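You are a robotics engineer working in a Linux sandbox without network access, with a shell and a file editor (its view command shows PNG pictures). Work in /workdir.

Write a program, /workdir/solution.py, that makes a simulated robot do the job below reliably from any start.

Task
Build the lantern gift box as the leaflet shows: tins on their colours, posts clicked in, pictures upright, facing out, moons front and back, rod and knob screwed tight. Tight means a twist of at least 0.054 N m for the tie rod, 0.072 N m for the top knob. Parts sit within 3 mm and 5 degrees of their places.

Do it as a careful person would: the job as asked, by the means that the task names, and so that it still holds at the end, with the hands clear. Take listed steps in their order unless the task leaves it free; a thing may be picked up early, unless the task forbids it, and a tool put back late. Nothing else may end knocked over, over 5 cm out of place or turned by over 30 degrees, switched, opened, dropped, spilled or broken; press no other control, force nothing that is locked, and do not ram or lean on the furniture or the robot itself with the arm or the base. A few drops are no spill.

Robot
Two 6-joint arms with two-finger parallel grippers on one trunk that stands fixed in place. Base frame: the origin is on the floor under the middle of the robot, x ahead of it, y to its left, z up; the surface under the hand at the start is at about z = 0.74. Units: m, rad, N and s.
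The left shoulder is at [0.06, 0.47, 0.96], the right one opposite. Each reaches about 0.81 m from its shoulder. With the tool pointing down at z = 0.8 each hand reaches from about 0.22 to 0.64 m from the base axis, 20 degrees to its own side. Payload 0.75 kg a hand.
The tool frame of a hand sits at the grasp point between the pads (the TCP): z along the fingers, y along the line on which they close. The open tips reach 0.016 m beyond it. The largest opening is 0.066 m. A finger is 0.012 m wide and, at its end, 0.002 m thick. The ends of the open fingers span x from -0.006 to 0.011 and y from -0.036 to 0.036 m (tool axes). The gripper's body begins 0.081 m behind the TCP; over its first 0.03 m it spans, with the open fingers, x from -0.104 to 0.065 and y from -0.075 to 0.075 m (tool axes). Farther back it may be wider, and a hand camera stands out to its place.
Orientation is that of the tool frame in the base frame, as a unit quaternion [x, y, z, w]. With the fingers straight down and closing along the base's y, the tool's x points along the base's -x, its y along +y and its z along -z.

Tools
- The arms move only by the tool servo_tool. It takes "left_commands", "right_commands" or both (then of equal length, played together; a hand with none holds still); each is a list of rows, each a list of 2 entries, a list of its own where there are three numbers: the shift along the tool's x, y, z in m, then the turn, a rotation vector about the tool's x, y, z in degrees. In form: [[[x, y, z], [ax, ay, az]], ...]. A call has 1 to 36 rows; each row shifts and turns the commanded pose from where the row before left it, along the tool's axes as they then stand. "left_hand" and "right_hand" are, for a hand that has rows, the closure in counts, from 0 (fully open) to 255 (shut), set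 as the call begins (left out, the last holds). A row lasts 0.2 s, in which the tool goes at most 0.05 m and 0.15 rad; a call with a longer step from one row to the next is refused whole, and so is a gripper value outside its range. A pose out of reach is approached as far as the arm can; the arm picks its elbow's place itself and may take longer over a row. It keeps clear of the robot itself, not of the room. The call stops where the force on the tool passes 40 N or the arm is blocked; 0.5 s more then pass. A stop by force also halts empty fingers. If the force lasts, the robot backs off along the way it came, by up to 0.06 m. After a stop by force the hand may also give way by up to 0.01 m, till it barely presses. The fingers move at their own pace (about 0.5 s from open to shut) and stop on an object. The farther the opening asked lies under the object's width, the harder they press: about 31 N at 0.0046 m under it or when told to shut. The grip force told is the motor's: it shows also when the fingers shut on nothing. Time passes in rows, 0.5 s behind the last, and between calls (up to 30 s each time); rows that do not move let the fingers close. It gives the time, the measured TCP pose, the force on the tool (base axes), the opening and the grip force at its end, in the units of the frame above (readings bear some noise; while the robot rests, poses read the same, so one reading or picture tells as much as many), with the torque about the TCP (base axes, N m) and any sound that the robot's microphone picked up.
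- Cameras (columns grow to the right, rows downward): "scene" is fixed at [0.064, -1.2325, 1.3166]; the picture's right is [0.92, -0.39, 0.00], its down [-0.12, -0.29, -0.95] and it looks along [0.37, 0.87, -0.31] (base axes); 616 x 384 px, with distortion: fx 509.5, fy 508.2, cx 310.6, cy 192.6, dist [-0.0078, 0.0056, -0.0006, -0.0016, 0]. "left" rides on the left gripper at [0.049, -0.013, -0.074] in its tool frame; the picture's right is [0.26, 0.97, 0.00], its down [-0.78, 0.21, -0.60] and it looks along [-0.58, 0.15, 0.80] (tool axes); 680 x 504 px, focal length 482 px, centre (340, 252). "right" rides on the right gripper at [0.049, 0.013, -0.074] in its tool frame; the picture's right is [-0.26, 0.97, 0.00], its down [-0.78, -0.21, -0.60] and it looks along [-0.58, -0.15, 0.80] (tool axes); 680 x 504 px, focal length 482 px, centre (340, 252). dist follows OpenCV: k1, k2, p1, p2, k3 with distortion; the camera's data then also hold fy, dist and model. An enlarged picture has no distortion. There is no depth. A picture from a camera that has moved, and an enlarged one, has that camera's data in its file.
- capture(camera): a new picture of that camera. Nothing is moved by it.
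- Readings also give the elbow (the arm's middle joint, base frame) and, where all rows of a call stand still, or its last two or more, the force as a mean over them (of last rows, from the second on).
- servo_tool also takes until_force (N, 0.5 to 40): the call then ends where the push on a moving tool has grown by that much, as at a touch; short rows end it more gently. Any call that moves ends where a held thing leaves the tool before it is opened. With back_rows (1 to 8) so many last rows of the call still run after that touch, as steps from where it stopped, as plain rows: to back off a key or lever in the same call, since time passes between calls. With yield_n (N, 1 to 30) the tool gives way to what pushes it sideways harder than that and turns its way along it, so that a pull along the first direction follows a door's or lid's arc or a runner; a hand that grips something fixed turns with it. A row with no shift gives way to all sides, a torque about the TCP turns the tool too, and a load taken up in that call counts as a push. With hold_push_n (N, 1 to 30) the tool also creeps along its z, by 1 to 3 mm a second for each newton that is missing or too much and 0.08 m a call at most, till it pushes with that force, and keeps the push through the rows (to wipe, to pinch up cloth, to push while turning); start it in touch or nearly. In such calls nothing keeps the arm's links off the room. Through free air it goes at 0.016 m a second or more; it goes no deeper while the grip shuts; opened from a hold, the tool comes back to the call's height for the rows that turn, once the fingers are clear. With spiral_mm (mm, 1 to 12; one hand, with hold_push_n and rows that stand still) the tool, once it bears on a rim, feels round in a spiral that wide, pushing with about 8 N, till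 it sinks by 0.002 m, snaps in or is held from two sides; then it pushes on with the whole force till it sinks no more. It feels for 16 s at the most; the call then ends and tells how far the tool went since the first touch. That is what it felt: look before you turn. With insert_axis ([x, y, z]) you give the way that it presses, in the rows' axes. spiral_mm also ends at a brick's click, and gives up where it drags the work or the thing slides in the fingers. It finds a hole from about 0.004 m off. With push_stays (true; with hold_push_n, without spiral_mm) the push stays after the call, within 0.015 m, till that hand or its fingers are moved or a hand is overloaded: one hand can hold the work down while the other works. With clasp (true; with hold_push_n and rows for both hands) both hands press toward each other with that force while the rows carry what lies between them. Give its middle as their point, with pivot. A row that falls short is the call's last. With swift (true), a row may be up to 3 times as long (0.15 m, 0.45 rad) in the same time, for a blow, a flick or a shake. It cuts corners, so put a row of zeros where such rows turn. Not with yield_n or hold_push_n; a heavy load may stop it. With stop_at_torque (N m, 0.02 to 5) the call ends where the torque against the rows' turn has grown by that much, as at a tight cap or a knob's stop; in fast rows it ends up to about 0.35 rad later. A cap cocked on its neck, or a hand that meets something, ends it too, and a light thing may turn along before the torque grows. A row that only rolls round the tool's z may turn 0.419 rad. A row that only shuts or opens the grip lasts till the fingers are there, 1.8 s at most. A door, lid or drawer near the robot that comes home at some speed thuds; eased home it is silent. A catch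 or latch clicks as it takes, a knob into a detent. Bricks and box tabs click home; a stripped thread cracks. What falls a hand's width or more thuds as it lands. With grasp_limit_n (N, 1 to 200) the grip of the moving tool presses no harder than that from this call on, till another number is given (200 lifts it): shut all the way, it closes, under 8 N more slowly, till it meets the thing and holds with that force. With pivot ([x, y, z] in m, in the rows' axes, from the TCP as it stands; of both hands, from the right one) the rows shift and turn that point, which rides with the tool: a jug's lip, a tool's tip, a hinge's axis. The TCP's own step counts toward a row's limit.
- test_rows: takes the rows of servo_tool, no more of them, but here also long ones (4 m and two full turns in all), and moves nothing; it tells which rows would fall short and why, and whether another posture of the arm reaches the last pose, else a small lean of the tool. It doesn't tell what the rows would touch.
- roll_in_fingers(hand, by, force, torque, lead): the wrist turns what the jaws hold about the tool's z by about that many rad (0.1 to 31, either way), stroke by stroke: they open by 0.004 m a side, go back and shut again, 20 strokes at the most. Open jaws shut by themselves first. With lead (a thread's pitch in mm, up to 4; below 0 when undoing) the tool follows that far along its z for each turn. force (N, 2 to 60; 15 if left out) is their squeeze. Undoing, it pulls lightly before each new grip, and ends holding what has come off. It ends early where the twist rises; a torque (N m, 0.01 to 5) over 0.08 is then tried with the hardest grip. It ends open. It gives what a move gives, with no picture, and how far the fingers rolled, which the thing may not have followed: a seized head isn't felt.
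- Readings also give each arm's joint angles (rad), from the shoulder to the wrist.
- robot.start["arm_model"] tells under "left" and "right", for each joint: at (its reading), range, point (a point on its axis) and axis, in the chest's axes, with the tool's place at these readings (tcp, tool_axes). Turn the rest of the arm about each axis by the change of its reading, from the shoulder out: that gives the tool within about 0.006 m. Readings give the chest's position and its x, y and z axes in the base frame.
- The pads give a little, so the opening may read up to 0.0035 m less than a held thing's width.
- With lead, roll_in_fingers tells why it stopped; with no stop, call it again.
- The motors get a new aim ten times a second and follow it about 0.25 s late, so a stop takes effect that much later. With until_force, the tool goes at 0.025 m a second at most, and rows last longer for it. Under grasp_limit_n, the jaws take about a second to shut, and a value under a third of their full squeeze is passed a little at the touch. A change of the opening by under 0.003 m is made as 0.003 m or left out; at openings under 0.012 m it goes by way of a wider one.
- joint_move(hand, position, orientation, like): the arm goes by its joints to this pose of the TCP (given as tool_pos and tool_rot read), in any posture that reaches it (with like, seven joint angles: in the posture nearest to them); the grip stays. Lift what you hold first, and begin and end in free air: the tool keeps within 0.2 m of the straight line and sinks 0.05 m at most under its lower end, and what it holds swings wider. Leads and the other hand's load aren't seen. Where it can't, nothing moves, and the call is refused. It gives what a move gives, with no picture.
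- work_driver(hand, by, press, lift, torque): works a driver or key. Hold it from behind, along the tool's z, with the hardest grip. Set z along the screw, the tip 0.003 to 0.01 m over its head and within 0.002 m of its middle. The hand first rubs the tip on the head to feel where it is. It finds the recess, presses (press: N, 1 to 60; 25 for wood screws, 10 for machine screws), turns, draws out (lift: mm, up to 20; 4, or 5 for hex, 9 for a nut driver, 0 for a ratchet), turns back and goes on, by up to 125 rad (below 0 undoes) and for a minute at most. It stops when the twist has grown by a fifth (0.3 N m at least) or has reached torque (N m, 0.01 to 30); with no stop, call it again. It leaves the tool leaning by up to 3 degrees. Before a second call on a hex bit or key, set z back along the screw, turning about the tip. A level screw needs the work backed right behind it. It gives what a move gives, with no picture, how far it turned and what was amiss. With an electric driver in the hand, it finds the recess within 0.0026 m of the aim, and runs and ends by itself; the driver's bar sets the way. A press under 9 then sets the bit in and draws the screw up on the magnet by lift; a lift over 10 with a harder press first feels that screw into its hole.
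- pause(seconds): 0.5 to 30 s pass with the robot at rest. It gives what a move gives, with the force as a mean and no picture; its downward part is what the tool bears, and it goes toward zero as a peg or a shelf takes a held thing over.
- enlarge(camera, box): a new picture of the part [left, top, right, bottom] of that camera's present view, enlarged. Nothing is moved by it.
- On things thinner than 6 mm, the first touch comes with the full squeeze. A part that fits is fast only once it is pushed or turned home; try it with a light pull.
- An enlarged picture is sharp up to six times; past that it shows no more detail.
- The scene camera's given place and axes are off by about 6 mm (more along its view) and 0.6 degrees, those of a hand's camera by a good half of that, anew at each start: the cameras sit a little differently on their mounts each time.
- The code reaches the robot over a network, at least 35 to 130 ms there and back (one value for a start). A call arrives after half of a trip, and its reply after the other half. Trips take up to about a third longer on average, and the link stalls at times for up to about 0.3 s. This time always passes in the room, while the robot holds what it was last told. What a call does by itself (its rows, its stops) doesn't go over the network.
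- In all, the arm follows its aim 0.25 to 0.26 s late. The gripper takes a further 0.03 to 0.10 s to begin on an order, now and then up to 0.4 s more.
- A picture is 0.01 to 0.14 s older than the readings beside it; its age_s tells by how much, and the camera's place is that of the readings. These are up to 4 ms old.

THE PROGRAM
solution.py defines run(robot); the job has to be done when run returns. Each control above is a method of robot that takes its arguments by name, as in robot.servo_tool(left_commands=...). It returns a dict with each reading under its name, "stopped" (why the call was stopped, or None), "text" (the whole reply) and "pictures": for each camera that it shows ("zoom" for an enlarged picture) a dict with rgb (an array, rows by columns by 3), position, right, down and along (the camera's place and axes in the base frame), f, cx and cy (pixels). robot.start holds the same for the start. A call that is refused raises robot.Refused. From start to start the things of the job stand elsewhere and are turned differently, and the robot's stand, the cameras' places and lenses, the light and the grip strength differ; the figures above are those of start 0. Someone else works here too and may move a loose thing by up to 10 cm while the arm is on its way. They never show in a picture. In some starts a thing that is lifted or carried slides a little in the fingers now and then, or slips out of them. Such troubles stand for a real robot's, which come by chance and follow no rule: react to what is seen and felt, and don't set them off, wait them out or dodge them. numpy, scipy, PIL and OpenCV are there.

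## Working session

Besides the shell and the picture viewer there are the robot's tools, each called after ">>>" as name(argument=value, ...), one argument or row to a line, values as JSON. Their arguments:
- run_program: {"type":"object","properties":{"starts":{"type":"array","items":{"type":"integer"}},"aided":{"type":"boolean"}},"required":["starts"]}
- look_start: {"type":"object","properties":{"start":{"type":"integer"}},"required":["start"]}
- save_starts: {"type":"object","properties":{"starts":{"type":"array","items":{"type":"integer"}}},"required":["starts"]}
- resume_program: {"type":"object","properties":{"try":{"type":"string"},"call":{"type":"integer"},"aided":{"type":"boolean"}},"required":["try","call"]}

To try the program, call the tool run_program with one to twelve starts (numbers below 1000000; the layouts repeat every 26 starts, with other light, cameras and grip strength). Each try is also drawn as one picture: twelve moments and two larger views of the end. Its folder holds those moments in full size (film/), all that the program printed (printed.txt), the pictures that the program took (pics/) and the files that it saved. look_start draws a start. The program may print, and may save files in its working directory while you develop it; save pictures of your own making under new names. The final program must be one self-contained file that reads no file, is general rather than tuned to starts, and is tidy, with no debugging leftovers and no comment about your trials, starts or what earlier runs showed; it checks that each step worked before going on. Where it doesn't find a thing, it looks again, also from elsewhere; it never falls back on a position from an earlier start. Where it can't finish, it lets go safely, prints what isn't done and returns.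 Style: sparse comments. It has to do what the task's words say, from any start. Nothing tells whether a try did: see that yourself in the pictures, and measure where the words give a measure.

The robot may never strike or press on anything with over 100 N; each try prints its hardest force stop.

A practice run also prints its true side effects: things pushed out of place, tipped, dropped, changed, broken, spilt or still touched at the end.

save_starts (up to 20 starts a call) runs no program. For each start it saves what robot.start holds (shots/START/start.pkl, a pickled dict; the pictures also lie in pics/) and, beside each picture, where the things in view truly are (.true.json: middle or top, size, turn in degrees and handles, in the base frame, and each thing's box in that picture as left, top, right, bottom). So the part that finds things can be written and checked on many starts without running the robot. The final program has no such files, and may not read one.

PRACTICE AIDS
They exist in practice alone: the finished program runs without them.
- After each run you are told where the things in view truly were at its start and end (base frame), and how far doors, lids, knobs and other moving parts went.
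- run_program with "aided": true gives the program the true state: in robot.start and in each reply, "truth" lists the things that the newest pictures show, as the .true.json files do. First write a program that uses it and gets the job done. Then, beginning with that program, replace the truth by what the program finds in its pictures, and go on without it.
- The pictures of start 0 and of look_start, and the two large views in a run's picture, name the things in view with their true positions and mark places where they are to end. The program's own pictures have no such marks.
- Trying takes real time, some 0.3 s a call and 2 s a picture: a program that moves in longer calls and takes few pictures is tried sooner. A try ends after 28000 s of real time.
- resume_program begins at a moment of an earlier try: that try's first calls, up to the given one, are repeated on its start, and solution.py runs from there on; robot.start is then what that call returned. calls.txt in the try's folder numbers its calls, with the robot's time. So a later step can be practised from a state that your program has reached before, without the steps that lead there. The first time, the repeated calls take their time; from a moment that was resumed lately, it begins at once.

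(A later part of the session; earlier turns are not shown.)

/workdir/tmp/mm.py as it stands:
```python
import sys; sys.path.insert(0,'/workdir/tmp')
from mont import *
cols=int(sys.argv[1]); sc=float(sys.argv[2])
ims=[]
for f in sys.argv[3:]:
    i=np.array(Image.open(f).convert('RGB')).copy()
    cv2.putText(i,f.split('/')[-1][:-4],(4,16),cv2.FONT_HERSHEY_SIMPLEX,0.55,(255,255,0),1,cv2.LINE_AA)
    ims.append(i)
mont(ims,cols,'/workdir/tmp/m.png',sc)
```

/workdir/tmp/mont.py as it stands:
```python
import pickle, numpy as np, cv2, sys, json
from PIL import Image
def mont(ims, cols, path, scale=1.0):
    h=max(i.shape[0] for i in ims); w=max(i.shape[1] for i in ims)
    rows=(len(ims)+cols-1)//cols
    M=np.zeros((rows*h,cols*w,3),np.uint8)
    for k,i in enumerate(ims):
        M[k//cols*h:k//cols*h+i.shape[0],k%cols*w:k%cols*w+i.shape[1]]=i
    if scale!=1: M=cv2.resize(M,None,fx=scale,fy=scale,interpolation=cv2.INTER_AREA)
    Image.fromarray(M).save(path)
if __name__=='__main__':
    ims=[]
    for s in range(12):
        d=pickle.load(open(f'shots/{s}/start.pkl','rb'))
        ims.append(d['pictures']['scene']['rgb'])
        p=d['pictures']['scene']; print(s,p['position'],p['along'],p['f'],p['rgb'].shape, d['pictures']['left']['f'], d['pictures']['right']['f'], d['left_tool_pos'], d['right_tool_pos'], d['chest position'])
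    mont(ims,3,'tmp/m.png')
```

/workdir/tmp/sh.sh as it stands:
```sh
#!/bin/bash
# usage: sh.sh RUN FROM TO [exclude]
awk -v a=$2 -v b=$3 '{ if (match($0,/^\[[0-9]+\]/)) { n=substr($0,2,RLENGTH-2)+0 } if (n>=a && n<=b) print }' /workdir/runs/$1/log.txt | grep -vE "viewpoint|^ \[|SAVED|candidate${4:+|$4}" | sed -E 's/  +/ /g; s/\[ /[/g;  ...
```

```bash
cd /workdir; cat src/b_vision.py
```

```text
# ---------------------------------------------------------------- edge models

# Colour contrasts: weights on R, G, B whose sum is higher inside an edge than outside.
ANY = np.zeros(3)
RED = np.array([0.7, -0.7, 0.0])
GOLD = np.array([0.0, 0.7, -0.7])
WARM = np.array([0.7, 0.0, -0.7])
BRIGHT = np.full(3, 0.58)
DARK = -BRIGHT
# Colours by hue, its tolerance and the least saturation.
HUES = {"red": (0, 11, 0.42), "orange": (22, 10, 0.45), "gold": (44, 13, 0.42), "green": (130, 25, 0.3),
        "purple": (275, 30, 0.22), "blue": (219, 18, 0.42)}


class Shape:
    """Convex solids that hide things, and the edges and colours that show in pictures (sizes in mm)."""

    def __init__(self):
        self.solids, self.hulls, self.rows, self.lathes, self.marks = [], [], [], [], []

    def mark(self, colour, points, weight=1.0):
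        """Points that show a colour or, with a negative weight, don't."""
        self.marks.append((colour, np.array(points, float) * MM, weight))
        return self

    def solid(self, points):
        points = np.asarray(points, float) * MM
        hull = ConvexHull(points)
        self.hulls.append(hull)
        planes = np.unique(hull.equations.round(7), axis=0)
        middle = (points.min(0) + points.max(0)) / 2
        self.solids.append((planes, middle, np.linalg.norm(points - middle, axis=1).max()))
        return self

    def samples(self, P, tangent, inward, n1, n2, contrast):
        """An edge shows where just one of the faces n1 and n2 looks at the camera."""
        columns = [P * MM, unit(tangent), unit(inward), unit(n1), unit(n2), contrast]
        self.rows.append(np.hstack([np.broadcast_to(c, P.shape) for c in columns]))

    def line(self, a, b, inward, n1, n2=ANY, contrast=ANY):
        a, b = np.array(a, float), np.array(b, float)
        length = norm(b - a)
        trim = min(1.0, 0.2 * length) / length
        t = np.linspace(trim, 1 - trim, int(np.clip(length / 0.7, 4, 120)))[:, None]
        self.samples(a + t * (b - a), b - a, inward, n1, n2, contrast)

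    def outline(self, corners, normal, contrast, hole=False):
        corners = np.array(corners, float)
        for a, b in zip(corners, np.roll(corners, -1, 0)):
            inward = np.cross(normal, b - a)
            inward *= np.sign(inward @ (corners.mean(0) - a)) * (-1 if hole else 1)
            self.line(a, b, inward, normal, contrast=contrast)

    def circle(self, centre, r, contrast, hole=False, normal=EZ, rim=False):
        t = np.linspace(0, 2 * np.pi, int(np.clip(8 * r, 24, 120)), endpoint=False)
        out = np.c_[np.cos(t), np.sin(t), 0 * t]
        inward = -out - normal if rim else out if hole else -out
        self.samples(centre + r * out, np.cross(EZ, out), inward, normal, out if rim else ANY, contrast)

    def band(self, r, z0, z1):
        t = np.linspace(0, 2 * np.pi, 120, endpoint=False)
        out = np.c_[np.cos(t), np.sin(t), 0 * t]
        for z, inward in ((z0, EZ), (z1, -EZ)):
            self.samples(r * out + EZ * z, np.cross(EZ, out), inward, out, ANY, ANY)
        return self

    def box(self, lo, hi, contrast=None):
        self.solid(list(itertools.product(*zip(lo, hi))))
        if contrast is not None:
            for k, s, t in itertools.product(range(3), (0, 1), (0, 1)):
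                i, j = (k + 1) % 3, (k + 2) % 3
                a, b = np.array(lo, float), np.array(hi, float)
                a[i] = b[i] = (lo, hi)[s][i]
                a[j] = b[j] = (lo, hi)[t][j]
                n1, n2 = np.eye(3)[i] * (2 * s - 1), np.eye(3)[j] * (2 * t - 1)
                self.line(a, b, -n1 - n2, n1, n2, contrast)
        return self

    def lathe(self, profile, contrast=None):
        """A convex body of revolution about z, given as (radius, height) pairs."""
        t = np.arange(16) * np.pi / 8
        self.solid(np.vstack([np.c_[r * np.cos(t), r * np.sin(t), 0 * t + z] for r, z in profile]))
        if contrast is not None:
            self.lathes += [(np.array(a) * MM, np.array(b) * MM, contrast) for a, b in zip(profile, profile[1:])]
        return self

    def edges(self, eye):
        """Rows of point, tangent, inward direction and contrast for the edges that face the eye."""
        if len(self.rows) != 1:
            self.rows = [np.vstack(self.rows + [np.zeros((0, 18))])]
        E = self.rows[0]
        view = unit(eye - E[:, :3])
        d1, d2 = (E[:, 9:12] * view).sum(1), (E[:, 12:15] * view).sum(1)
        flat = ~E[:, 12:15].any(1)
        keep = np.where(flat, d1 > 0.12, (d1 > 0) != (d2 > 0))
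        out = [np.c_[E[keep, :9], E[keep, 15:]]]
        for (r0, z0), (r1, z1), contrast in self.lathes:
            nr, nz = unit([z1 - z0, r0 - r1])
            c = (nr * r0 + nz * (z0 - eye[2])) / (nr * np.hypot(eye[0], eye[1]) + 1e-12)
            if abs(c) < 0.98:
                length = np.hypot(r1 - r0, z1 - z0) / MM
                trim = min(1.0 / length, 0.2)
                t = np.linspace(trim, 1 - trim, int(np.clip(length / 0.7, 4, 150)))[:, None]
                for side in (-1, 1):
                    phi = np.arctan2(eye[1], eye[0]) + side * np.arccos(c)
                    radial = np.array([np.cos(phi), np.sin(phi), 0])
                    a, b = r0 * radial + z0 * EZ, r1 * radial + z1 * EZ
                    rest = np.r_[unit(b - a), -nr * radial - nz * EZ, contrast]
                    out.append(np.c_[a + t * (b - a), np.tile(rest, (len(t), 1))])
        return np.vstack(out)

    def skin(self):
        """Points all over the surface, some 8 mm apart."""
        points = []
        for hull in self.hulls:
            for a, b, c in hull.points[hull.simplices]:
                n = int(max(norm(a - b), norm(b - c), norm(c - a)) / 0.005) + 2
                u, v = (x.ravel() / (n - 1) for x in np.indices((n, n)))
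                points.append((a + u[:, None] * (b - a) + v[:, None] * (c - a))[u + v < 1.001])
        points = np.vstack(points)
        thinned = points[np.unique(points // 0.008, axis=0, return_index=True)[1]]
        return np.vstack([thinned] + [hull.points[hull.vertices] for hull in self.hulls])

    def ball(self):
        points = np.vstack([hull.points for hull in self.hulls])
        middle = (points.min(0) + points.max(0)) / 2
        return middle, np.linalg.norm(points - middle, axis=1).max()

    def gap(self, P, limit):
        """A lower bound for the distance of the points from the solids, up to a limit."""
        for planes, middle, radius in self.solids:
            near = P[((P - middle) ** 2).sum(1) < (radius + max(limit, 0)) ** 2]
            if len(near):
                limit = min(limit, (near @ planes[:, :3].T + planes[:, 3]).max(1).min())
        return limit

    def distances(self, P):
        return np.min([(P @ planes[:, :3].T + planes[:, 3]).max(1) for planes, _, _ in self.solids], 0)

    def hides(self, eye, P, margin):
        hidden = np.zeros(len(P), bool)
        D = P - eye
        length = np.linalg.norm(D, axis=1)
        D = D / length[:, None]
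        for planes, middle, radius in self.solids:
            m = middle - eye
            along = np.clip(D @ m, 0, length)
            near = np.flatnonzero((m @ m - 2 * along * (D @ m) + along ** 2 < (radius + 0.004) ** 2) & ~hidden)
            if len(near):
                slope = D[near] @ planes[:, :3].T
                slope[np.abs(slope) < 1e-9] = 1e-9
                t = (margin - planes[:, :3] @ eye - planes[:, 3]) / slope
                enter = np.where(slope < 0, t, 0.003).max(1)
                leave = np.where(slope > 0, t, np.inf).min(1)
                hidden[near] = enter < np.minimum(leave, length[near] - max(6 * margin, 0))
        return hidden


class Body:
    """A pose, relative to a parent if it has one, and what is to be seen there."""

    def __init__(self, name, shape=None, T=None, parent=None):
        self.name, self.shape, self.parent = name, shape, parent
        self.T = np.eye(4) if T is None else T

    @property
    def pose(self):
        return self.T if self.parent is None else self.parent.pose @ self.T

    @property
    def place(self):
        return self.pose[:3, 3]

    def attach(self, parent):
        pose = self.pose
        self.parent, self.T = parent, rigid(pose if parent is None else inv(parent.pose) @ pose)

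    def rides_on(self, other):
        return self is other or (self.parent is not None and self.parent.rides_on(other))


class Part(Body):
    """Something to build in. Once taken, it has a grip (the tool's pose on it) and a goal (its pose on the base)."""

    def __init__(self, name, shape, width, slot=None, rack=None):
        self.slot = None if slot is None else frame(np.array(slot) * MM)
        super().__init__(name, shape, self.slot, rack)
        self.width = width * MM
        self.grip = self.goal = self.origin = None
        self.fast, self.turned, self.drags = False, 0.0, []


class View:
    def __init__(self, picture, camera, blockers=()):
        self.camera, self.rgb, self.blockers = camera, picture["rgb"], blockers
        self.image = cv2.GaussianBlur(self.rgb.astype(np.float32), (0, 0), 0.8)
        self.f, self.centre = picture["f"], np.array([picture["cx"], picture["cy"]]) - 0.5
        self.size = np.array(self.rgb.shape[1::-1])

    def project(self, P):
        C = apply(inv(self.camera.pose), P)
        return C[..., :2] / np.maximum(C[..., 2:], 1e-4) * self.f + self.centre

    def nearness(self, P):
        """How many times larger than usual these points, and the model's flaws, show."""
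        return np.clip(0.24 / np.linalg.norm(P - self.camera.place, axis=-1), 1, 4)

    def inside(self, uv, margin=4):
        return ((uv > margin) & (uv < self.size - margin)).all(-1)

    def ray(self, uv):
        uv = np.asarray(uv, float)
        return np.concatenate([(uv - self.centre) / self.f, np.ones_like(uv[..., :1])], -1) @ self.camera.pose[:3, :3].T

    def onto(self, uv, z):
        d, eye = self.ray(uv), self.camera.place
        return eye + d * (z - eye[2]) / np.minimum(d[..., 2:], -1e-6)

    def sample(self, uv, image=None):
        uv = uv.astype(np.float32)
        return cv2.remap(self.image if image is None else image, uv[..., 0], uv[..., 1], cv2.INTER_LINEAR, borderMode=cv2.BORDER_REPLICATE)

    def tints(self):
        hue, saturation, value = cv2.cvtColor(self.image / 255, cv2.COLOR_RGB2HSV).transpose(2, 0, 1)
        tints = {name: (np.abs(wrap(hue - h, 360)) < within) & (saturation > least) & (value > 0.12)
                 for name, (h, within, least) in HUES.items()}
        tints.update(dark=value < 0.26, vivid=tints["orange"] | tints["green"] | tints["purple"])
        return {name: tint.astype(np.float32) for name, tint in tints.items()}

    def shows(self, colour, P):
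        return self.sample(self.project(P)[None], self.tints[colour])[0]

    def scan(self, marks, scene, stances, places, height):
        """How well colour marks agree with the picture for each stance moved to each place; what is hidden doesn't count."""
        rows, columns = np.mgrid[4:self.size[1]:8, 4:self.size[0]:8]
        free = self.clear(self.onto(np.c_[columns.ravel(), rows.ravel()], height), scene, margin=0.002)
        free = cv2.resize(free.reshape(rows.shape).astype(np.float32), tuple(self.size))
        free[[0, -1]] = free[:, [0, -1]] = 0
        score = np.zeros((len(stances), len(places)))
        for colour, P, weight in marks:
            vote = weight * free * cv2.GaussianBlur(2 * self.tints[colour] - 1, (0, 0), 2.5)
            for k, T in enumerate(stances):
                score[k] += self.sample(self.project(apply(T, P) + places[:, None]), vote).sum(1)
        return score / sum(abs(weight) * len(P) for _, P, weight in marks)

    def clear(self, P, scene, owner=None, margin=0.0008):
        """Which of these points lie in the picture with nothing before them."""
        free = self.inside(self.project(P))
        for body in [*self.blockers, *scene]:
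            i = np.flatnonzero(free)
            if len(i) and body.shape is not None:
                back = inv(body.pose)
                free[i] = ~body.shape.hides(apply(back, self.camera.place), apply(back, P[i]),
                                            -0.00015 if body is owner else margin)
        return free

    def edges(self, body, scene, spacing=4.0):
        """The body's visible edges: points in its own frame, outward picture normals, contrasts."""
        pose = body.pose
        E = body.shape.edges(apply(inv(pose), self.camera.place))
        P = apply(pose, E[:, :3])
        uv = self.project(P)
        tangent = unit(self.project(P + 1e-4 * E[:, 3:6] @ pose[:3, :3].T) - uv)
        normal = np.c_[-tangent[:, 1], tangent[:, 0]]
        inward = self.project(P + 1e-4 * E[:, 6:9] @ pose[:3, :3].T) - uv
        normal *= np.where((normal * inward).sum(1) > 0, -1, 1)[:, None]
        i = np.flatnonzero(self.inside(uv))
        cells = np.c_[uv[i] // spacing, np.round(normal[i] * 1.2)]
        i = i[np.unique(cells, axis=0, return_index=True)[1]] if len(i) else i
        i = i[self.clear(P[i], scene, body)]
        return E[i, :3], normal[i], E[i, 9:]

    def search(self, uv, normal, contrast, reach):
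        """Offsets along the normals to the best edge within reach, and where there is one."""
        step = 0.5 if reach < 7 else 1.0
        t = np.arange(-np.ceil(reach) - 2, np.ceil(reach) + 2.01, step)
        line = uv[:, None] + t[None, :, None] * normal[:, None]
        side = normal[:, None, ::-1] * [-1, 1]
        profile = sum(self.sample(line + s * side) for s in (-1.6, 0, 1.6)) / 3
        k = int(1 / step)
        change, t = profile[:, :-2 * k] - profile[:, 2 * k:], t[k:-k]
        g = np.where(contrast.any(1)[:, None], (change * contrast[:, None]).sum(2), np.linalg.norm(change, axis=2))
        peak = (g[:, 1:-1] >= g[:, :-2]) & (g[:, 1:-1] > g[:, 2:]) & (g[:, 1:-1] > 4.0)
        score = np.where(peak, np.sqrt(np.abs(g[:, 1:-1])) * np.exp(-0.5 * (t[1:-1] / reach) ** 2), 0)
        best, i = score.argmax(1) + 1, np.arange(len(uv))
        a, b, c = g[i, best - 1], g[i, best], g[i, best + 1]
        return t[best] + 0.5 * step * (a - c) / np.minimum(a - 2 * b + c, -1e-6), peak.any(1)

    def rate(self, bodies, scene, moves, blur):
        """How well the bodies' edges lie on the picture's after each of these moves in the room."""
        rows = [(apply(b.pose, P), n, c) for b in bodies for P, n, c in [self.edges(b, scene, 4.0)]]
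        P, normal, contrast = (np.vstack(x)[::1 + sum(len(r[0]) for r in rows) // 400] for x in zip(*rows))
        if not len(P):
            return np.zeros(len(moves))
        uv = self.project(P @ moves[:, :3, :3].transpose(0, 2, 1) + moves[:, None, :3, 3])
        soft = cv2.GaussianBlur(self.image, (0, 0), blur)
        change = self.sample(uv - 1.3 * blur * normal, soft) - self.sample(uv + 1.3 * blur * normal, soft)
        g = np.where(contrast.any(1), np.maximum((change * contrast).sum(2), 0), 0.5 * np.linalg.norm(change, axis=2))
        return (g / (g + 20)) @ balance(normal)

    def slide(self, bodies, scene, reach, rolls=(0.0,)):
        """The shift (px) and roll about the picture's middle that lay the bodies' edges best on the picture."""
        rows = [(self.project(apply(b.pose, P)), n, c) for b in bodies for P, n, c in [self.edges(b, scene, 6.0)]]
        uv, normal, contrast = (np.vstack(x) for x in zip(*rows))
        if len(uv) < 6:
            return np.zeros(2), 0.0
        k = max(2, int(np.ceil(reach / 24)))
        small = cv2.GaussianBlur(cv2.resize(self.image, None, fx=1 / k, fy=1 / k, interpolation=cv2.INTER_AREA), (0, 0), 0.9)
        r = int(np.ceil(reach / k))
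        pad = r + 40
        gx, gy = (np.pad(cv2.Sobel(small, -1, *d) / 4, ((pad, pad), (pad, pad), (0, 0))) for d in ((1, 0), (0, 1)))
        pick = np.linspace(0, len(uv) - 1, min(len(uv), 350)).astype(int)
        offsets = np.arange(-r, r + 1)
        nearness = np.exp(-0.15 * (offsets[:, None] ** 2 + offsets ** 2) / r ** 2)
        best = (-np.inf, np.zeros(2), 0.0)
        for roll in rolls:
            turn = rot(EZ * roll)[:2, :2]
            at = np.round(((uv[pick] - self.centre) @ turn.T + self.centre + 0.5) / k - 0.5).astype(int) + pad
            total = np.zeros_like(nearness)
            for (x, y), n, c in zip(at, normal[pick] @ turn.T, contrast[pick]):
                window = np.s_[y - r:y + r + 1, x - r:x + r + 1]
                change = -n[0] * gx[window] - n[1] * gy[window]
                if change.shape[:2] == total.shape:
                    g = np.maximum(change @ c, 0) if c.any() else 0.5 * np.linalg.norm(change, axis=2)
                    total += g / (g + 10)
            total *= nearness
            y, x = np.unravel_index(total.argmax(), total.shape)
            if total[y, x] > best[0]:
                best = (total[y, x], np.array([x - r, y - r], float) * k, roll)
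        return best[1:]


class Loose:
    """How far a body may be off (mm and degrees along the axes of a pivot frame that rides on it)."""

    def __init__(self, body, shift, turn, pivot=None):
        self.body = body
        self.sigma = spread(shift, turn)
        self.pivot = np.eye(4) if pivot is None else pivot
        self.start = body.T @ self.pivot

    @property
    def offset(self):
        return untwist(inv(self.start) @ self.body.T @ self.pivot)

    def undo(self):
        self.body.T = rigid(self.start @ inv(self.pivot))

    def guesses(self, views, targets, scene, shift, turn, steps=6, count=1):
        """The body's poses, of a grid around the present one, that suit the pictures best and lie well apart."""
        reach = spread(shift, turn)
        grid = np.array(list(itertools.product(*(np.linspace(-1, 1, 2 * steps + 1) if r else [0.0] for r in reach))))
        moves = np.tile(np.eye(4), (len(grid), 1, 1))
        moves[:, :3, 3] = (grid * reach)[:, :3]
        moves[:, :3, :3] = Rotation.from_rotvec((grid * reach)[:, 3:]).as_matrix()
        pivot = self.body.pose @ self.pivot
        score, poses = 1e-9, []
        for view in views:
            blur = np.clip(0.45 * reach[:3].max() / steps * view.f / norm(view.camera.place - pivot[:3, 3]), 1.2, 8)
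            score = score + view.rate(targets, scene, pivot @ moves @ inv(pivot), blur)
        score = score * (1 - 0.08 * np.linalg.norm(grid, axis=1))
        for _ in range(count):
            poses.append(rigid(self.body.T @ self.pivot @ moves[score.argmax()] @ inv(self.pivot)))
            score[np.abs(grid - grid[score.argmax()]).max(1) < 2.5 / steps] = 0
        return poses

    def hunt(self, *arguments):
        self.body.T, = self.guesses(*arguments)


def balance(normal):
    """Weights by which a few edge points of one direction count nearly as much as many of another."""
    direction = np.round(np.arctan2(*normal.T) / (np.pi / 4)).astype(int) % 8
    return 1 / (np.bincount(direction)[direction] + 8)


def best_fit(views, targets, loose, scene, starts, reaches=(8, 5, 3, 2), strict=0.35):
    """Fits the first of the loose bodies from each of these poses and keeps the best; the first pose has the benefit of doubt."""
    fits = []
    for n, T in enumerate(starts):
        loose[0].start = T @ loose[0].pivot
        for x in loose:
            x.undo()
        fit = Fit(views, targets, loose, scene, reaches)
        fits.append((fit.worth(strict) + 0.3 * (n == 0), fit, [x.body.T for x in loose], loose[0].start))
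    _, fit, poses, loose[0].start = max(fits, key=lambda fit: fit[0])
    for x, T in zip(loose, poses):
        x.body.T = T
    fit.fits = best_fit.fits = [round(float(f[0]), 1) for f in fits]  #dbg
    return fit


class Fit:
    """Moves the loose bodies and cameras till the targets' edges lie on those in the views."""

    def __init__(self, views, targets, loose, scene, reaches=(8, 5, 3, 2)):
        self.loose, self.matches = loose, []
        weight = np.concatenate([1 / x.sigma for x in loose])
        self.information = np.diag(weight ** 2)
        for n, reach in enumerate(reaches):
            if n < 2 or n == len(reaches) - 1:
                found = [(v, b) + v.edges(b, scene) for v in views for b in targets]
            self.matches = []
            for view, body, P, normal, contrast in found:
                if len(P):
                    points = apply(body.pose, P)
                    uv, scale = view.project(points), view.nearness(points)
                    offset, ok = view.search(uv, normal * scale[:, None], contrast, reach)
                    goal = uv + (np.where(ok, offset, 1e4) * scale)[:, None] * normal
                    self.matches.append((view, body, P, normal, goal, scale))
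            for share in (0.6, 0.35, 0.22, 0.18):
                self.improve(weight, reach * share)

    def improve(self, weight, slack):
        H = np.diag(weight ** 2)
        g = -weight ** 2 * np.concatenate([x.offset for x in self.loose])
        for view, body, P, normal, goal, scale in self.matches:
            P = apply(body.pose, P)
            miss = ((goal - view.project(P)) * normal).sum(1)
            J = self.slope(view, body, P, normal)
            w = 1 / (1 + (miss / (slack * scale)) ** 2) ** 2 / (scale * max(1.0, 2 * slack)) ** 2
            H += J.T @ (J * w[:, None])
            g += J.T @ (w * miss)
        self.information = H
        for x, step in zip(self.loose, np.linalg.solve(H, g).reshape(-1, 6)):
            x.body.T = rigid(x.body.T @ x.pivot @ twist(step) @ inv(x.pivot))

    def slope(self, view, body, P, normal):
        camera = view.camera.pose
        C = apply(inv(camera), P)
        d = np.c_[normal, -(normal * C[:, :2]).sum(1) / C[:, 2]] * view.f / C[:, 2:]
        d, columns = d @ camera[:3, :3].T, []
        for x in self.loose:
            sign = body.rides_on(x.body) - view.camera.rides_on(x.body)
            T = x.body.pose @ x.pivot
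            columns.append(sign * np.c_[d @ T[:3, :3], np.cross(P - T[:3, 3], d) @ T[:3, :3]])
        return np.hstack(columns)

    def hits(self, bodies=None, view=None):
        """For each body in each view, which of its edge points were found in place, and their normals."""
        return [(np.abs(((goal - v.project(apply(b.pose, P))) * normal).sum(1)) < 0.9 * scale, normal)
                for v, b, P, normal, goal, scale in self.matches if (bodies is None or b in bodies) and view in (None, v)]

    def support(self, bodies=None, view=None):
        """How many edge points were found in place, and their share of those expected."""
        hits = np.concatenate([[]] + [hit for hit, _ in self.hits(bodies, view)])
        return int(hits.sum()), float(hits.sum() / max(len(hits), 1))

    def worth(self, strict):
        return sum(np.where(hit, 1, -strict) @ balance(normal) for hit, normal in self.hits())

    def covariance(self, body):
        i = 6 * [x.body for x in self.loose].index(body)
        return np.linalg.inv(self.information)[i:i + 6, i:i + 6]

    def undo(self):
        for x in self.loose:
            x.undo()
```

```bash
cd /workdir; cat src/c_parts.py; cat src/d_arm.py
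```

```text
# ---------------------------------------------------------------- the kit and the grippers (mm)

TABLE = 0.74
FEET = 0.002  # under the base (m)
CORNERS = ((1, 1), (-1, 1), (-1, -1), (1, -1))
DECK, WELL, WELL_DEPTH, SOCKET, STUD = 30.0, 29.0, 14.0, 66.0, 9.5
TIN_HEIGHT, POST_HEIGHT, TENON, ROD_HEIGHT, PANEL_HEIGHT = 84.0, 144.0, 14.0, 214.0, 128.0
KNOB_HEIGHT, KNOB_SEAT, RACK_TOP, TRAY_TOP = 35.5, 204.0, 27.0, 9.0
KNOB_MIDDLE = EZ * 0.02  # of its head (m)
FINGERTIP = np.array([0.0033, 0.0, 0.0141])  # in the tool frame (m)
# half width of eaves and skirt, height of eaves, half width, foot and top of the collar
LARGE_ROOF, SMALL_ROOF = (93.9, 80, 8.2, 21.8, 29.9, 52.0), (53.8, 27, 5.3, 15.8, 21.0, 35.1)
TIN_SLOTS = [(-75, y, 17) for y in (-102, -34, 34, 102)]
POST_SLOTS = [(0, y, 13) for y in (-104, -52, 0, 52)]
ROD_SLOT = (0, 104, 5)
PANEL_SLOTS = [(x, y, 11) for x in (80, 140) for y in (-68, 68)]


def square(half, z, x=0.0, y=0.0):
    return [(x + a * half, y + b * half, z) for a, b in CORNERS]


def quarters():
    return [rot(EZ * k * np.pi / 2) for k in range(4)]


def ring(half, z, n=4):
    return [R @ (half, t, z) for R in quarters() for t in np.linspace(-half, half, n, endpoint=False)]


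def column(z0, z1, n):
    return [(0, 0, z) for z in np.linspace(z0, z1, n)]


def base_shape():
    S = Shape().box((-85, -85, 0), (85, 85, DECK))
    S.mark("red", ring(78, DECK) + ring(55, DECK, 2)).mark("red", ring(100, DECK / 2), -1)
    S.mark("red", square(WELL, DECK - WELL_DEPTH), -3).mark("vivid", square(WELL, DECK - WELL_DEPTH), 6)
    S.outline(square(85, DECK), EZ, RED)
    for R in quarters():
        S.line(R @ (85, -85, 0), R @ (85, 85, 0), EZ, R @ EX, contrast=RED)
        S.line(R @ (85, 85, 0), R @ (85, 85, DECK), R @ (-1, -1, 0), R @ EX, R @ EY, RED)
    for a, b in CORNERS:
        S.outline(square(6.25, DECK, a * SOCKET, b * SOCKET), EZ, RED, hole=True)
        S.circle(np.array([a * WELL, b * WELL, DECK]), 20.73, RED, hole=True)
    return S.lathe([(3, DECK), (3, DECK + 8), (2, DECK + 9)], GOLD)


def rack_shape():
    S = Shape().box((-110, -140, 0), (170, 140, RACK_TOP), ANY)
    for x, y, _ in TIN_SLOTS:
        S.circle(np.array([x, y, RACK_TOP]), 21.5, ANY, hole=True)
    return S


def tin_shape():
    S = Shape().lathe([(20, 0.4), (20, TIN_HEIGHT - 0.4)], ANY).mark("vivid", square(9, TIN_HEIGHT) + column(40, 60, 2))
    S.circle(EZ * (TIN_HEIGHT - 0.4), 19.7, ANY, rim=True)
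    S.circle(EZ * 0.4, 19.7, ANY, normal=-EZ, rim=True)
    return S.band(20.1, 21.2, 23.4).band(20.1, 63.3, 65.5)


def post_shape():
    S = Shape().box((-8.87, -8.87, TENON), (8.87, 8.87, POST_HEIGHT - 0.15), DARK)
    S.box((-5.87, -5.87, 0.15), (5.87, 5.87, TENON), GOLD).mark("dark", column(50, 130, 6))
    for R in quarters():
        S.line(R @ (5.25, -2.4, POST_HEIGHT), R @ (5.25, 2.4, POST_HEIGHT), R @ -EX, EZ, contrast=GOLD)
        for s in (-1, 1):
            S.line(R @ (2.4, 2.4 * s, POST_HEIGHT), R @ (5.25, 2.4 * s, POST_HEIGHT), R @ EY * -s, EZ, contrast=GOLD)
            S.line(R @ (8.9, 2.35 * s, TENON + 2), R @ (8.9, 2.35 * s, POST_HEIGHT - 2), R @ EY * -s, R @ (0.06, s, 0), R @ (-1, s, 0), GOLD)
    return S


def rod_shape():
    S = Shape().lathe([(5.9, 0), (5.9, 197.5), (3, 201.5)], ANY).lathe([(2.9, 201.5), (2.9, 212.5)], GOLD)
    S.circle(EZ * 0, 5.7, ANY, normal=-EZ, rim=True)
    S.circle(EZ * (ROD_HEIGHT - 0.5), 2, GOLD, rim=True)
    return S.mark("gold", column(50, 190, 8))


def panel_shape():
    S = Shape().box((-1.5, -60.4, 0), (1.5, 60.4, PANEL_HEIGHT), ANY)
    for half, margin, hole in ((53, 4.5, False), (51.3, 6.2, True)):
        S.outline([(-1.5, a * half, margin if b < 0 else PANEL_HEIGHT - margin) for a, b in CORNERS], -EX, GOLD, hole)
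    for s in (-1, 1):
        S.line((-1.5, 56.3 * s, 2), (-1.5, 56.3 * s, PANEL_HEIGHT - 2), EY * s, -EX, contrast=GOLD)
    return S


def roof_shape(half, skirt, eave, collar, foot, top):
    S = Shape().solid(square(half, eave) + square(half, eave + 3.8) + square(collar, 0.7 * foot + 0.3 * eave))
    S.box((-collar, -collar, eave), (collar, collar, top)).box((-skirt, -skirt, 0), (skirt, skirt, eave))
    for R in quarters():
        out = R @ EX
        S.line(R @ (half, -half, eave + 3.8), R @ (half, half, eave + 3.8), -out, EZ + 0.12 * out, contrast=RED)
        S.line(R @ (half, -half, eave), R @ (half, half, eave), EZ, out, contrast=WARM)
        S.line(R @ (collar, -collar, foot), R @ (collar, collar, foot), EZ, out, contrast=GOLD)
        S.line(R @ (collar, -collar, top), R @ (collar, collar, top), -EZ, out, contrast=GOLD)
        S.line(R @ (collar, collar, foot), R @ (collar, collar, top), R @ (-1, -1, 0), out, R @ EY, GOLD)
    S.outline(square(6.85, top), EZ, RED, hole=True)
    return S.mark("red", ring(half - 7, eave + 4) + ring(collar + 14, foot - 8, 2)).mark("red", ring(half + 9, eave), -1)


def knob_shape():
    S = Shape().lathe([(10.8, 0.2), (10.8, 13.6)], GOLD).lathe([(14.4, 13.6), (14.4, 26.2), (1.5, KNOB_HEIGHT)], GOLD)
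    S.circle(EZ * 0.2, 10.8, GOLD, normal=-EZ, rim=True)
    S.circle(EZ * 13.6, 14.4, GOLD, normal=-EZ, rim=True)
    S.circle(EZ * 26.2, 14.4, GOLD, rim=True)
    return S.mark("gold", column(3, 30, 4) + square(6, 20)).mark("gold", ring(24, 17, 2) + column(-20, 54, 2), -0.6)


@functools.lru_cache(None)
def hand_shape(opening):
    """Fingers and gripper body in the tool frame."""
    S = Shape()
    for s in (-1, 1):
        def at(*p):
            return (np.reshape(p, (-1, 3)) + [0, opening / 2, 0]) * [1, s, 1]
        A, B, C, E, F = at(8.2, -0.4, 14.1, -1.5, -0.4, 14.1, -20.85, 5, -38.5, 8.05, 2.35, 14.1, 18.6, 24.9, -38.5)
        S.solid(np.vstack([A, B, C, E, F, at(-1.5, 2.3, 14.1, 18.6, 5, -38.5, -20.8, 25, -38.5,
                                             -30, 8, -65, -30, 28, -65, 19, 8, -81, 19, 28, -81, -26, 8, -81, -26, 28, -81)]))
        S.solid(np.vstack([at(x, y, z) for y in (6, 28) for x, z in ((17, -38), (26, -44), (30, -53), (27, -63), (17, -67))]))
        for a, b, share in ((A, B, 1), (B, C, 0.6), (E, F, 0.5)):
            S.line(a, a + share * (b - a), (A + B + C + F) / 4 - a, 0.5 * EX - EZ, contrast=DARK)
    S.box((-24, -76, -103), (24, 76, -81)).box((-30, -32, -215), (40, 32, -103))
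    return S.box((-105, -26, -145), (-30, 26, -86)).box((24, -22, -106), (62, 22, -88))


def camera_shape():
    return Shape().box((-9, -9, -19), (9, 9, -1))


def link_shape():
    return Shape().box((-35, -35, -25), (35, 35, 330))


def room_shape():
    """The robot's stand, the leaflet with the wall behind it, and the end of the table that others use."""
    S = Shape().box((-300, -800, 600), (178, 800, 836)).box((750, -800, 600), (1000, 800, 1300))
    return S.box((280, 520, 600), (750, 900, 900))
# ---------------------------------------------------------------- arms

JOINTS = [0, 1, 3, 4, 5, 6]
FRICTION = np.array([5.5, 11, 5.5, 2, 2, 4]) * 1e-3  # how far each joint trails its command (rad)
STIFFNESS = np.array([110, 270, 240, 20, 37, 10])  # N m / rad
STILL = [[0.0, 0.0, 0.0], [0.0, 0.0, 0.0]]


class Chain:
    """Kinematics of one arm, with the elbow up and the wrist bent down."""

    def __init__(self, start, side):
        model = start["arm_model"][side]
        chest = frame(start["chest position"], np.array(start["chest axes"]).T)
        self.home, self.limits = np.array(model["at"])[JOINTS], np.array(model["range"])[JOINTS]
        self.points = apply(chest, np.array(model["point"])[JOINTS])
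        self.axes = unit(np.array(model["axis"])[JOINTS] @ chest[:3, :3].T)
        self.tool = chest @ frame(model["tcp"], Rotation.from_matrix(np.array(model["tool_axes"]).T).as_matrix())
        self.shoulder, self.elbow, self.wrist = self.points[[1, 2, 4]]
        self.back = apply(inv(self.tool), self.wrist)
        self.lengths = norm(self.elbow - self.shoulder), norm(self.wrist - self.elbow)
        self.sense = np.sign(self.axes[5] @ self.tool[:3, 2])

    def walk(self, q):
        """The tool's pose and each joint's point and axis."""
        R, t, points, axes = np.eye(3), np.zeros(3), [], []
        for p, a, d in zip(self.points, self.axes, q - self.home):
            points.append(R @ p + t)
            axes.append(R @ a)
            R = R @ rot(a * d)
            t = points[-1] - R @ p
        return frame(t, R) @ self.tool, np.array(points), np.array(axes)

    def pose(self, q):
        return self.walk(q)[0]

    def jacobian(self, q, at):
        _, points, axes = self.walk(q)
        return np.c_[np.cross(axes, at - points), axes].T

    def stretch(self, T):
        return norm(apply(T, self.back) - self.shoulder) / sum(self.lengths)

    def solve(self, T, roll=0.0, most=0.985):
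        """The joint angles for a tool pose, with the last one near roll; None if out of reach."""
        if self.stretch(T) > most:
            return None
        a, (l1, l2), d = self.axes, self.lengths, np.zeros(6)
        now, goal = self.wrist - self.shoulder, apply(T, self.back) - self.shoulder
        bend = [np.arccos(np.clip((v @ v - l1 ** 2 - l2 ** 2) / (2 * l1 * l2), -1, 1)) for v in (now, goal)]
        d[0], d[2] = turn_about(a[0], now, goal), bend[1] - bend[0]
        bent = self.elbow - self.shoulder + rot(a[2] * d[2]) @ (self.wrist - self.elbow)
        d[1] = turn_about(a[1], bent, rot(-a[0] * d[0]) @ goal)
        rest = (rot(a[0] * d[0]) @ rot(a[1] * (d[1] + d[2]))).T @ T[:3, :3] @ self.tool[:3, :3].T
        d[4] = angle(a[3], rest @ a[5]) - angle(a[3], a[5])
        d[3] = turn_about(a[3], rot(a[4] * d[4]) @ a[5], rest @ a[5])
        d[5] = turn_about(a[5], a[4], rot(-a[4] * d[4]) @ rot(-a[3] * d[3]) @ rest @ a[4])
        q = self.home + d
        q[5] = roll + wrap(q[5] - roll)
        fits = (q > self.limits[:, 0] + 0.1).all() and (q < self.limits[:, 1] - 0.1).all()
        return q if fits and q[4] > 0.2 and abs(q[3]) < 2.0 else None


def pose_of(picture):
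    axes = np.c_[picture["right"], picture["down"], picture["along"]]
    return frame(picture["position"], Rotation.from_matrix(axes).as_matrix())


class Arm:
    """An arm as it truly stands: its readings, put right by the joint offsets that the pictures show."""

    def __init__(self, robot, side):
        self.robot, self.side, self.chain = robot, side, Chain(robot.start, side)
        self.sign = 1 if side == "left" else -1
        self.offsets, self.sag = np.zeros(6), np.zeros(6)
        self.load = self.mate = self.aimed = None
        self.snapped = False
        self.hand = Body(side + " hand")
        self.links = [Body(side + " link", link_shape()) for _ in range(2)]
        self.read(robot.start)
        self.command = self.reading.copy()
        self.mount = inv(self.chain.pose(self.reading)) @ pose_of(robot.start["pictures"][side])
        self.camera = Body(side + " camera", camera_shape(), self.mount, self.hand)
        self.bodies = [self.hand, self.camera] + self.links

    def read(self, reply):
        def get(name):
            return np.array(reply[f"{self.side}_{name}"], float)
        told = frame(get("tool_pos"), Rotation.from_quat(get("tool_rot")).as_matrix())
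        q = get("joint angles")[JOINTS]
        T, sigma = self.chain.pose(q), spread(0.25, 0.08)
        J = self.chain.jacobian(q, T[:3, 3]) / sigma[:, None]
        miss = np.r_[told[:3, 3] - T[:3, 3], rotvec(told @ inv(T))] / sigma
        self.reading = q + np.linalg.solve(J.T @ J + np.eye(6) / 0.0006 ** 2, J.T @ miss)
        self.force = get("mean force" if self.side + "_mean force" in reply else "wrist_force")
        self.opening, self.torque = float(get("opening")), get("torque")
        self.hand.shape = hand_shape(round(self.opening / MM))
        self.update()

    def update(self):
        self.q = self.reading + self.offsets
        self.hand.T, points, axes = self.chain.walk(self.q)
        for link, T in zip(self.links, self.link_poses(points, axes)):
            link.T = T

    @staticmethod
    def link_poses(points, axes):
        along = unit([points[2] - points[1], points[4] - points[2]])
        return [frame(p, np.c_[np.cross(axes[1], z), axes[1], z]) for p, z in zip(points[1:3], along)]

    def ghost(self, q):
        """The arm's bodies as they would stand at other joint angles."""
        T, points, axes = self.chain.walk(q)
        return [Body("ghost", b.shape, P) for b, P in zip(self.bodies, [T, T @ self.camera.T] + self.link_poses(points, axes))]

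    @property
    def pose(self):
        return self.chain.pose(self.q)

    @property
    def wound(self):
        """How far the hand is rolled clockwise from the middle of its range."""
        return self.chain.sense * self.reading[5]

    def heading(self, point):
        """The direction from the shoulder to a point, in degrees."""
        return turn_about(EZ, EX, point - self.chain.shoulder) / DEG

    def solve(self, T, near=None):
        q = self.chain.solve(T, (self.q if near is None else near)[5], 0.996)
        if q is None:
            raise Trouble(f"the {self.side} arm can't reach there")
        return q

    def sweep(self, poses):
        """Joint angles for as many of these poses as the arm reaches in one go."""
        path = []
        for T in poses:
            q = self.chain.solve(T, path[-1][5] if path else 0.0, 0.97)
            if q is None:
                break
            path.append(q)
        return path

    def call(self, tool, **arguments):
        SPENT[0] -= time.time()  #dbg
        try:
            self.reply = getattr(self.robot, tool)(**arguments)
        except self.robot.Refused as refusal:
            raise Trouble(f"the robot refused a move ({refusal})") from None
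        SPENT[0] += time.time()  #dbg
        self.read(self.reply)
        self.mate.read(self.reply)
        self.snapped |= "snap" in self.reply["text"]
        trace(self, tool, arguments, self.reply)  #dbg
        for arm in (self, self.mate):
            if arm.load is not None and (arm.opening < 0.4 * arm.load.width or f"({arm.side} hand): the held thing left" in self.reply["text"]):
                part, arm.load, self.aimed = arm.load, None, None
                part.attach(None)
                self.rebase()
                raise Missing(part, "slipped from the fingers")
        return self.reply

    def rebase(self):
        """After a stop the command lies at the measured pose, where the arm's weight bears on its friction."""
        self.command, self.sag = self.reading.copy(), -FRICTION * [0, 1, 1, 0, 0, 0]

    def send(self, rows, **options):
        for i in range(0, len(rows), 36):
            reply = self.call("servo_tool", **{self.side + "_commands": rows[i:i + 36]}, **options)
            if reply["stopped"] or ("out of reach" in reply["text"] and "short by 0.0 m and 0.0" not in reply["text"]):
                self.rebase()
                return reply["stopped"] or "out of reach"
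        return None

    def follow(self, path, still=1, pace=1.0, extra=0.0, boldness=1.0, touching=False, **options):
        """Goes along a joint path, the commands running ahead by what friction makes each joint trail.

        When touching, the path goes on from the last one's end, however far the arm was held back from that.
        """
        rows, command = [], self.command + extra
        last, slack = self.q, np.clip((self.command - self.reading - self.sag) / FRICTION, -1, 1)
        if touching and self.aimed is not None:
            last, slack = self.aimed
        T, travel = self.chain.pose(self.command), np.zeros(6)
        for q in path:
            step = np.where(np.abs(q - last) > 0.0009, q - last, 0)
            edge = np.where(step == 0, slack, np.sign(step) * np.maximum(boldness, np.sign(step) * slack))
            command = command + step + (edge - slack) * FRICTION
            last, slack, travel = last + step, edge, travel + np.abs(step)
            goal = self.chain.pose(command)
            rows += rows_between(T, goal, pace)
            T = goal
        stopped = self.send(rows + [STILL] * still, **options)
        self.aimed = (last, slack) if touching and not stopped else None
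        if self.aimed is not None:
            self.command = command
        elif not stopped:
            slack = np.where(travel > 0.03, slack, np.clip(slack + (last - self.q) / FRICTION, -1, 1))
            self.command = self.reading + np.clip(command - self.reading, -0.06, 0.06)
            self.sag = self.command - self.reading - slack * FRICTION
        return stopped

    def ease(self):
        """Stops pushing: the command comes back to where the arm stands."""
        command = self.reading + self.sag
        if not self.send(rows_between(self.chain.pose(self.command), self.chain.pose(command), 0.1) + [STILL]):
            self.command = command
        self.aimed = None

    def strain(self, force, at):
        """How far the joints' commands must lie beyond them to push with a force."""
        return self.chain.jacobian(self.q, at)[:3].T @ force / STIFFNESS

    def line(self, T, step=0.02):
        """The joint path that takes the tool straight to a pose."""
        start = self.pose
        change = untwist(inv(start) @ T)
        n = int(max(norm(change[:3]) / step, norm(change[3:]) / (step * 5))) + 1
        path = [self.q]
        for k in range(n):
            path.append(self.solve(blend(start, T, (k + 1) / n), path[-1]))
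        return path[1:]

    def move(self, T, step=0.02, **options):
        return self.follow(self.line(T, step), **options)

    def settle(self, T, at=None, within=(1.0, 1.0, 1.5), tries=6):
        """Corrects the pose till the point `at` of the goal is met within so many mm."""
        at = T[:3, 3] if at is None else at
        goal, extra = self.solve(T), 0.0
        for n in range(tries + 1):
            miss = apply(self.pose @ inv(T), at) - at
            if n == tries or (norm(miss / MM / within) < 1 and norm(rotvec(self.pose @ inv(T))) < 1.0 * DEG):
                note("      settle", n, miss / MM, rotvec(self.pose @ inv(T)) / DEG)  #dbg
                return miss
            before = self.q
            if self.follow([goal], still=2, extra=extra, boldness=0.8):
                raise Trouble(f"the {self.side} arm met something")
            stuck = (np.abs(goal - self.q) > 0.002) & (np.abs(self.q - before) < 0.001)
            extra = stuck * np.sign(goal - self.q) * FRICTION * 0.3

    def drag(self, path):
        """Pulls something along a joint path, and then a little harder each time till it has caught up."""
        end, lead, stopped = self.chain.pose(path[-1]), np.zeros(3), self.follow(path, still=2, touching=True)
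        for _ in range(8):
            lag = (end - self.pose)[:3, 3] * [1, 1, 0]
            note("dragged", stopped, self.force, (end - self.pose)[:3, 3] / MM, rotvec(end @ inv(self.pose)) / DEG)  #dbg
            if stopped or norm(lag) < 0.0035:
                return
            lead += unit(lag) * min(norm(lag), 0.005)
            stopped = self.follow([self.solve(shifted(end, lead))], still=2, touching=True)

    def roll(self, turn, drop=0.0, pace=0.35, **options):
        """Rolls the hand about its fingers, clockwise as seen from the wrist."""
        n = int(abs(turn) / pace) + 1
        goal = self.solve(self.chain.pose(self.command) @ frame(EZ * drop, rot(EZ * turn)), self.command + self.chain.sense * turn)
        stopped = self.send([[[0.0, 0.0, drop / n], [0.0, 0.0, turn / n / DEG]]] * n, **options)
        if not stopped:
            self.command = goal
        self.aimed = None
        return stopped

    def grip(self, opening, force=200):
        counts = int(np.clip(255 * (1 - opening / 0.066), 0, 255))
        self.send([STILL] * (3 if force == 200 else 6), grasp_limit_n=force, **{self.side + "_hand": counts})

    def capture(self, keep=False):
        """A view that rides on the hand or, to be kept, stays where it was taken."""
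        CALLS[0] += 1  #dbg
        SPENT[1] -= time.time()  #dbg
        picture = self.robot.capture(camera=self.side)["pictures"][self.side]
        SPENT[1] += time.time()  #dbg
        hand, camera = self.ghost(self.q)[:2]
        return View(picture, camera, [hand]) if keep else View(picture, self.camera)


def rows_between(A, B, pace=1.0):
    change = untwist(inv(A) @ B)
    n = int(max(norm(change[:3]) / 0.045, norm(change[3:]) / 0.14) / pace) + 1
    poses = [blend(A, B, k / n) for k in range(n + 1)]
    steps = [untwist(inv(a) @ b) for a, b in zip(poses, poses[1:])]
    return [[step[:3].tolist(), (step[3:] / DEG).tolist()] for step in steps]


class Calibration:
    """Joint offsets, camera mounts and landmark poses from the places where the cameras saw the landmarks."""

    def __init__(self, arms):
        self.arms, self.sightings, self.marks = arms, [], {}
        self.mounts = {arm: (arm.camera.T.copy(), np.diag(spread((3.5, 3.5, 5), 0.35) ** 2)) for arm in arms}

    def add(self, arm, body, covariance):
        mark = self.marks.setdefault(body, Body(body.name, T=body.pose.copy()))
        self.sightings.append((arm, arm.reading.copy(), mark, inv(body.pose) @ arm.camera.pose, covariance))

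    def knows(self, arm):
        return any(sighting[0] is arm for sighting in self.sightings)

    def count(self, arm, body):
        return sum(sighting[0] is arm and sighting[2] is self.marks.get(body) for sighting in self.sightings)

    def forget(self, body):
        """What was seen of the body still counts, but says nothing of where it is from now on."""
        self.marks.pop(body, None)

    def solve(self):
        marks = list(dict.fromkeys(s[2] for s in self.sightings))
        size = 24 + 6 * len(marks)
        for _ in range(5):
            H, g, misses = np.zeros((size, size)), np.zeros(size), []

            def term(miss, covariance, blocks, robust=False):
                J, W = np.zeros((6, size)), np.linalg.inv(covariance)
                for i, block in blocks:
                    J[:, i:i + 6] = block
                W = W / (1 + robust * miss @ W @ miss / 20)
                H[:] += J.T @ W @ J
                g[:] -= J.T @ W @ miss
            for k, arm in enumerate(self.arms):
                mount, covariance = self.mounts[arm]
                term(arm.offsets, np.diag(np.array([1.2, 1, 1, 2.5, 2.5, 3]) * DEG) ** 2, [(12 * k, np.eye(6))])
                term(untwist(inv(mount) @ arm.camera.T), covariance, [(12 * k + 6, np.eye(6))])
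            for k, mark in enumerate(marks):
                flat = level(*mark.place[:2], TABLE + FEET * (mark.name == "base"), yaw_of(mark.T))
                term(untwist(inv(flat) @ mark.T), np.diag(spread((500, 500, 1), (0.1, 0.1, 90)) ** 2), [(24 + 6 * k, np.eye(6))])
            for arm, reading, mark, seen, covariance in self.sightings:
                q = reading + arm.offsets
                camera = arm.chain.pose(q) @ arm.camera.T
                J = np.kron(np.eye(2), camera[:3, :3].T) @ arm.chain.jacobian(q, camera[:3, 3])
                noise = covariance + J @ J.T * 0.0006 ** 2 + np.diag(spread(0.15, 0.02) ** 2)
                miss, i = untwist(inv(mark.T @ seen) @ camera), 12 * self.arms.index(arm)
                term(miss, noise, [(i, J), (i + 6, np.eye(6)), (24 + 6 * marks.index(mark), -adjoint(inv(seen)))], _ > 1)
                misses.append(miss @ np.linalg.solve(noise, miss))  #dbg
            steps = np.linalg.solve(H, g).reshape(-1, 6)
            for k, arm in enumerate(self.arms):
                arm.offsets = arm.offsets + steps[2 * k]
                arm.camera.T = arm.camera.T @ twist(steps[2 * k + 1])
            for mark, step in zip(marks, steps[4:]):
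                mark.T = mark.T @ twist(step)
        self.misses = np.array(misses)  #dbg
        for arm in self.arms:
            arm.update()
        for body, mark in self.marks.items():
            body.T = mark.T.copy()
```

```bash
cd /workdir; ls runs/050_start73/ | grep -E "s06[12]" ; ls runs/050_start57 | grep -E "s060"; python tmp/mm.py 2 1.0 runs/050_start73/s0620*watch* runs/050_start73/s0624* runs/050_start57/s0608*watch*; bash tmp/sh.sh 050_start73 612 630
```

```text
s0611_112_watch.jpg
s0611_113_watch.jpg
s0620_114_watch.jpg
s0620_115_watch.jpg
s0624_116_seated.jpg
s0608_102_watch.jpg
s0608_103_watch.jpg
[612] push [0. 0. -18. 0. 0. 0.] [0. 0. -1.5] -> [-2.1 0.44 -21.85 0.11 0.47 0.39] [5. -8.7 -0.1]
[613] slide [-2.07 0.73 -35.81 0.17 0.19 0.12] [-1.1 -2.4 2.8]
[614] slide [-2.12 0.23 -57.63 -0.14 0.36 0.09] [-0.3 -1. 2.5]
[615] slide [-2.03 0.2 -76.74 -0.05 0.24 0.29] [0.5 -0.3 2.1]
[616] slide [-0.52 -0.17 -95.6 0.15 0.13 -0.24] [0.8 -0.6 2.9]
[617] slide [-1.43 0.51 -112.21 0.12 0.04 0.22] [-0.4 0.3 2.1]
[618] slide [-2.19 -0.39 -127.37 0.03 0.04 0.24] [0.4 -0.5 3. ]
[620] watch panel [(90, 0.36), (96, 0.55), (443, 0.79), (128, 0.68)] [1.2, 1.4, 0.6, 1.4, 1.3, 0.5] [0.78 -0.03 0.01 -0.25 0. -0.28] [0.3 0.53 -0.54 0.06 -0.11 -0.06]
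[620] seen [-2.34 -0.04 -127.34 0.41 0.11 0.22]
[624] seated panel (100, 0.33) [0.3 -0.02 0.26 -0.05 0.14 -0.18] [0.3 -0.87 0.02 -0.06 0.02 -0.03]
[624] RETRY the panel isn't in its place ['place_panel:2125', 'slot_panel:2100', 'release:1869']
```

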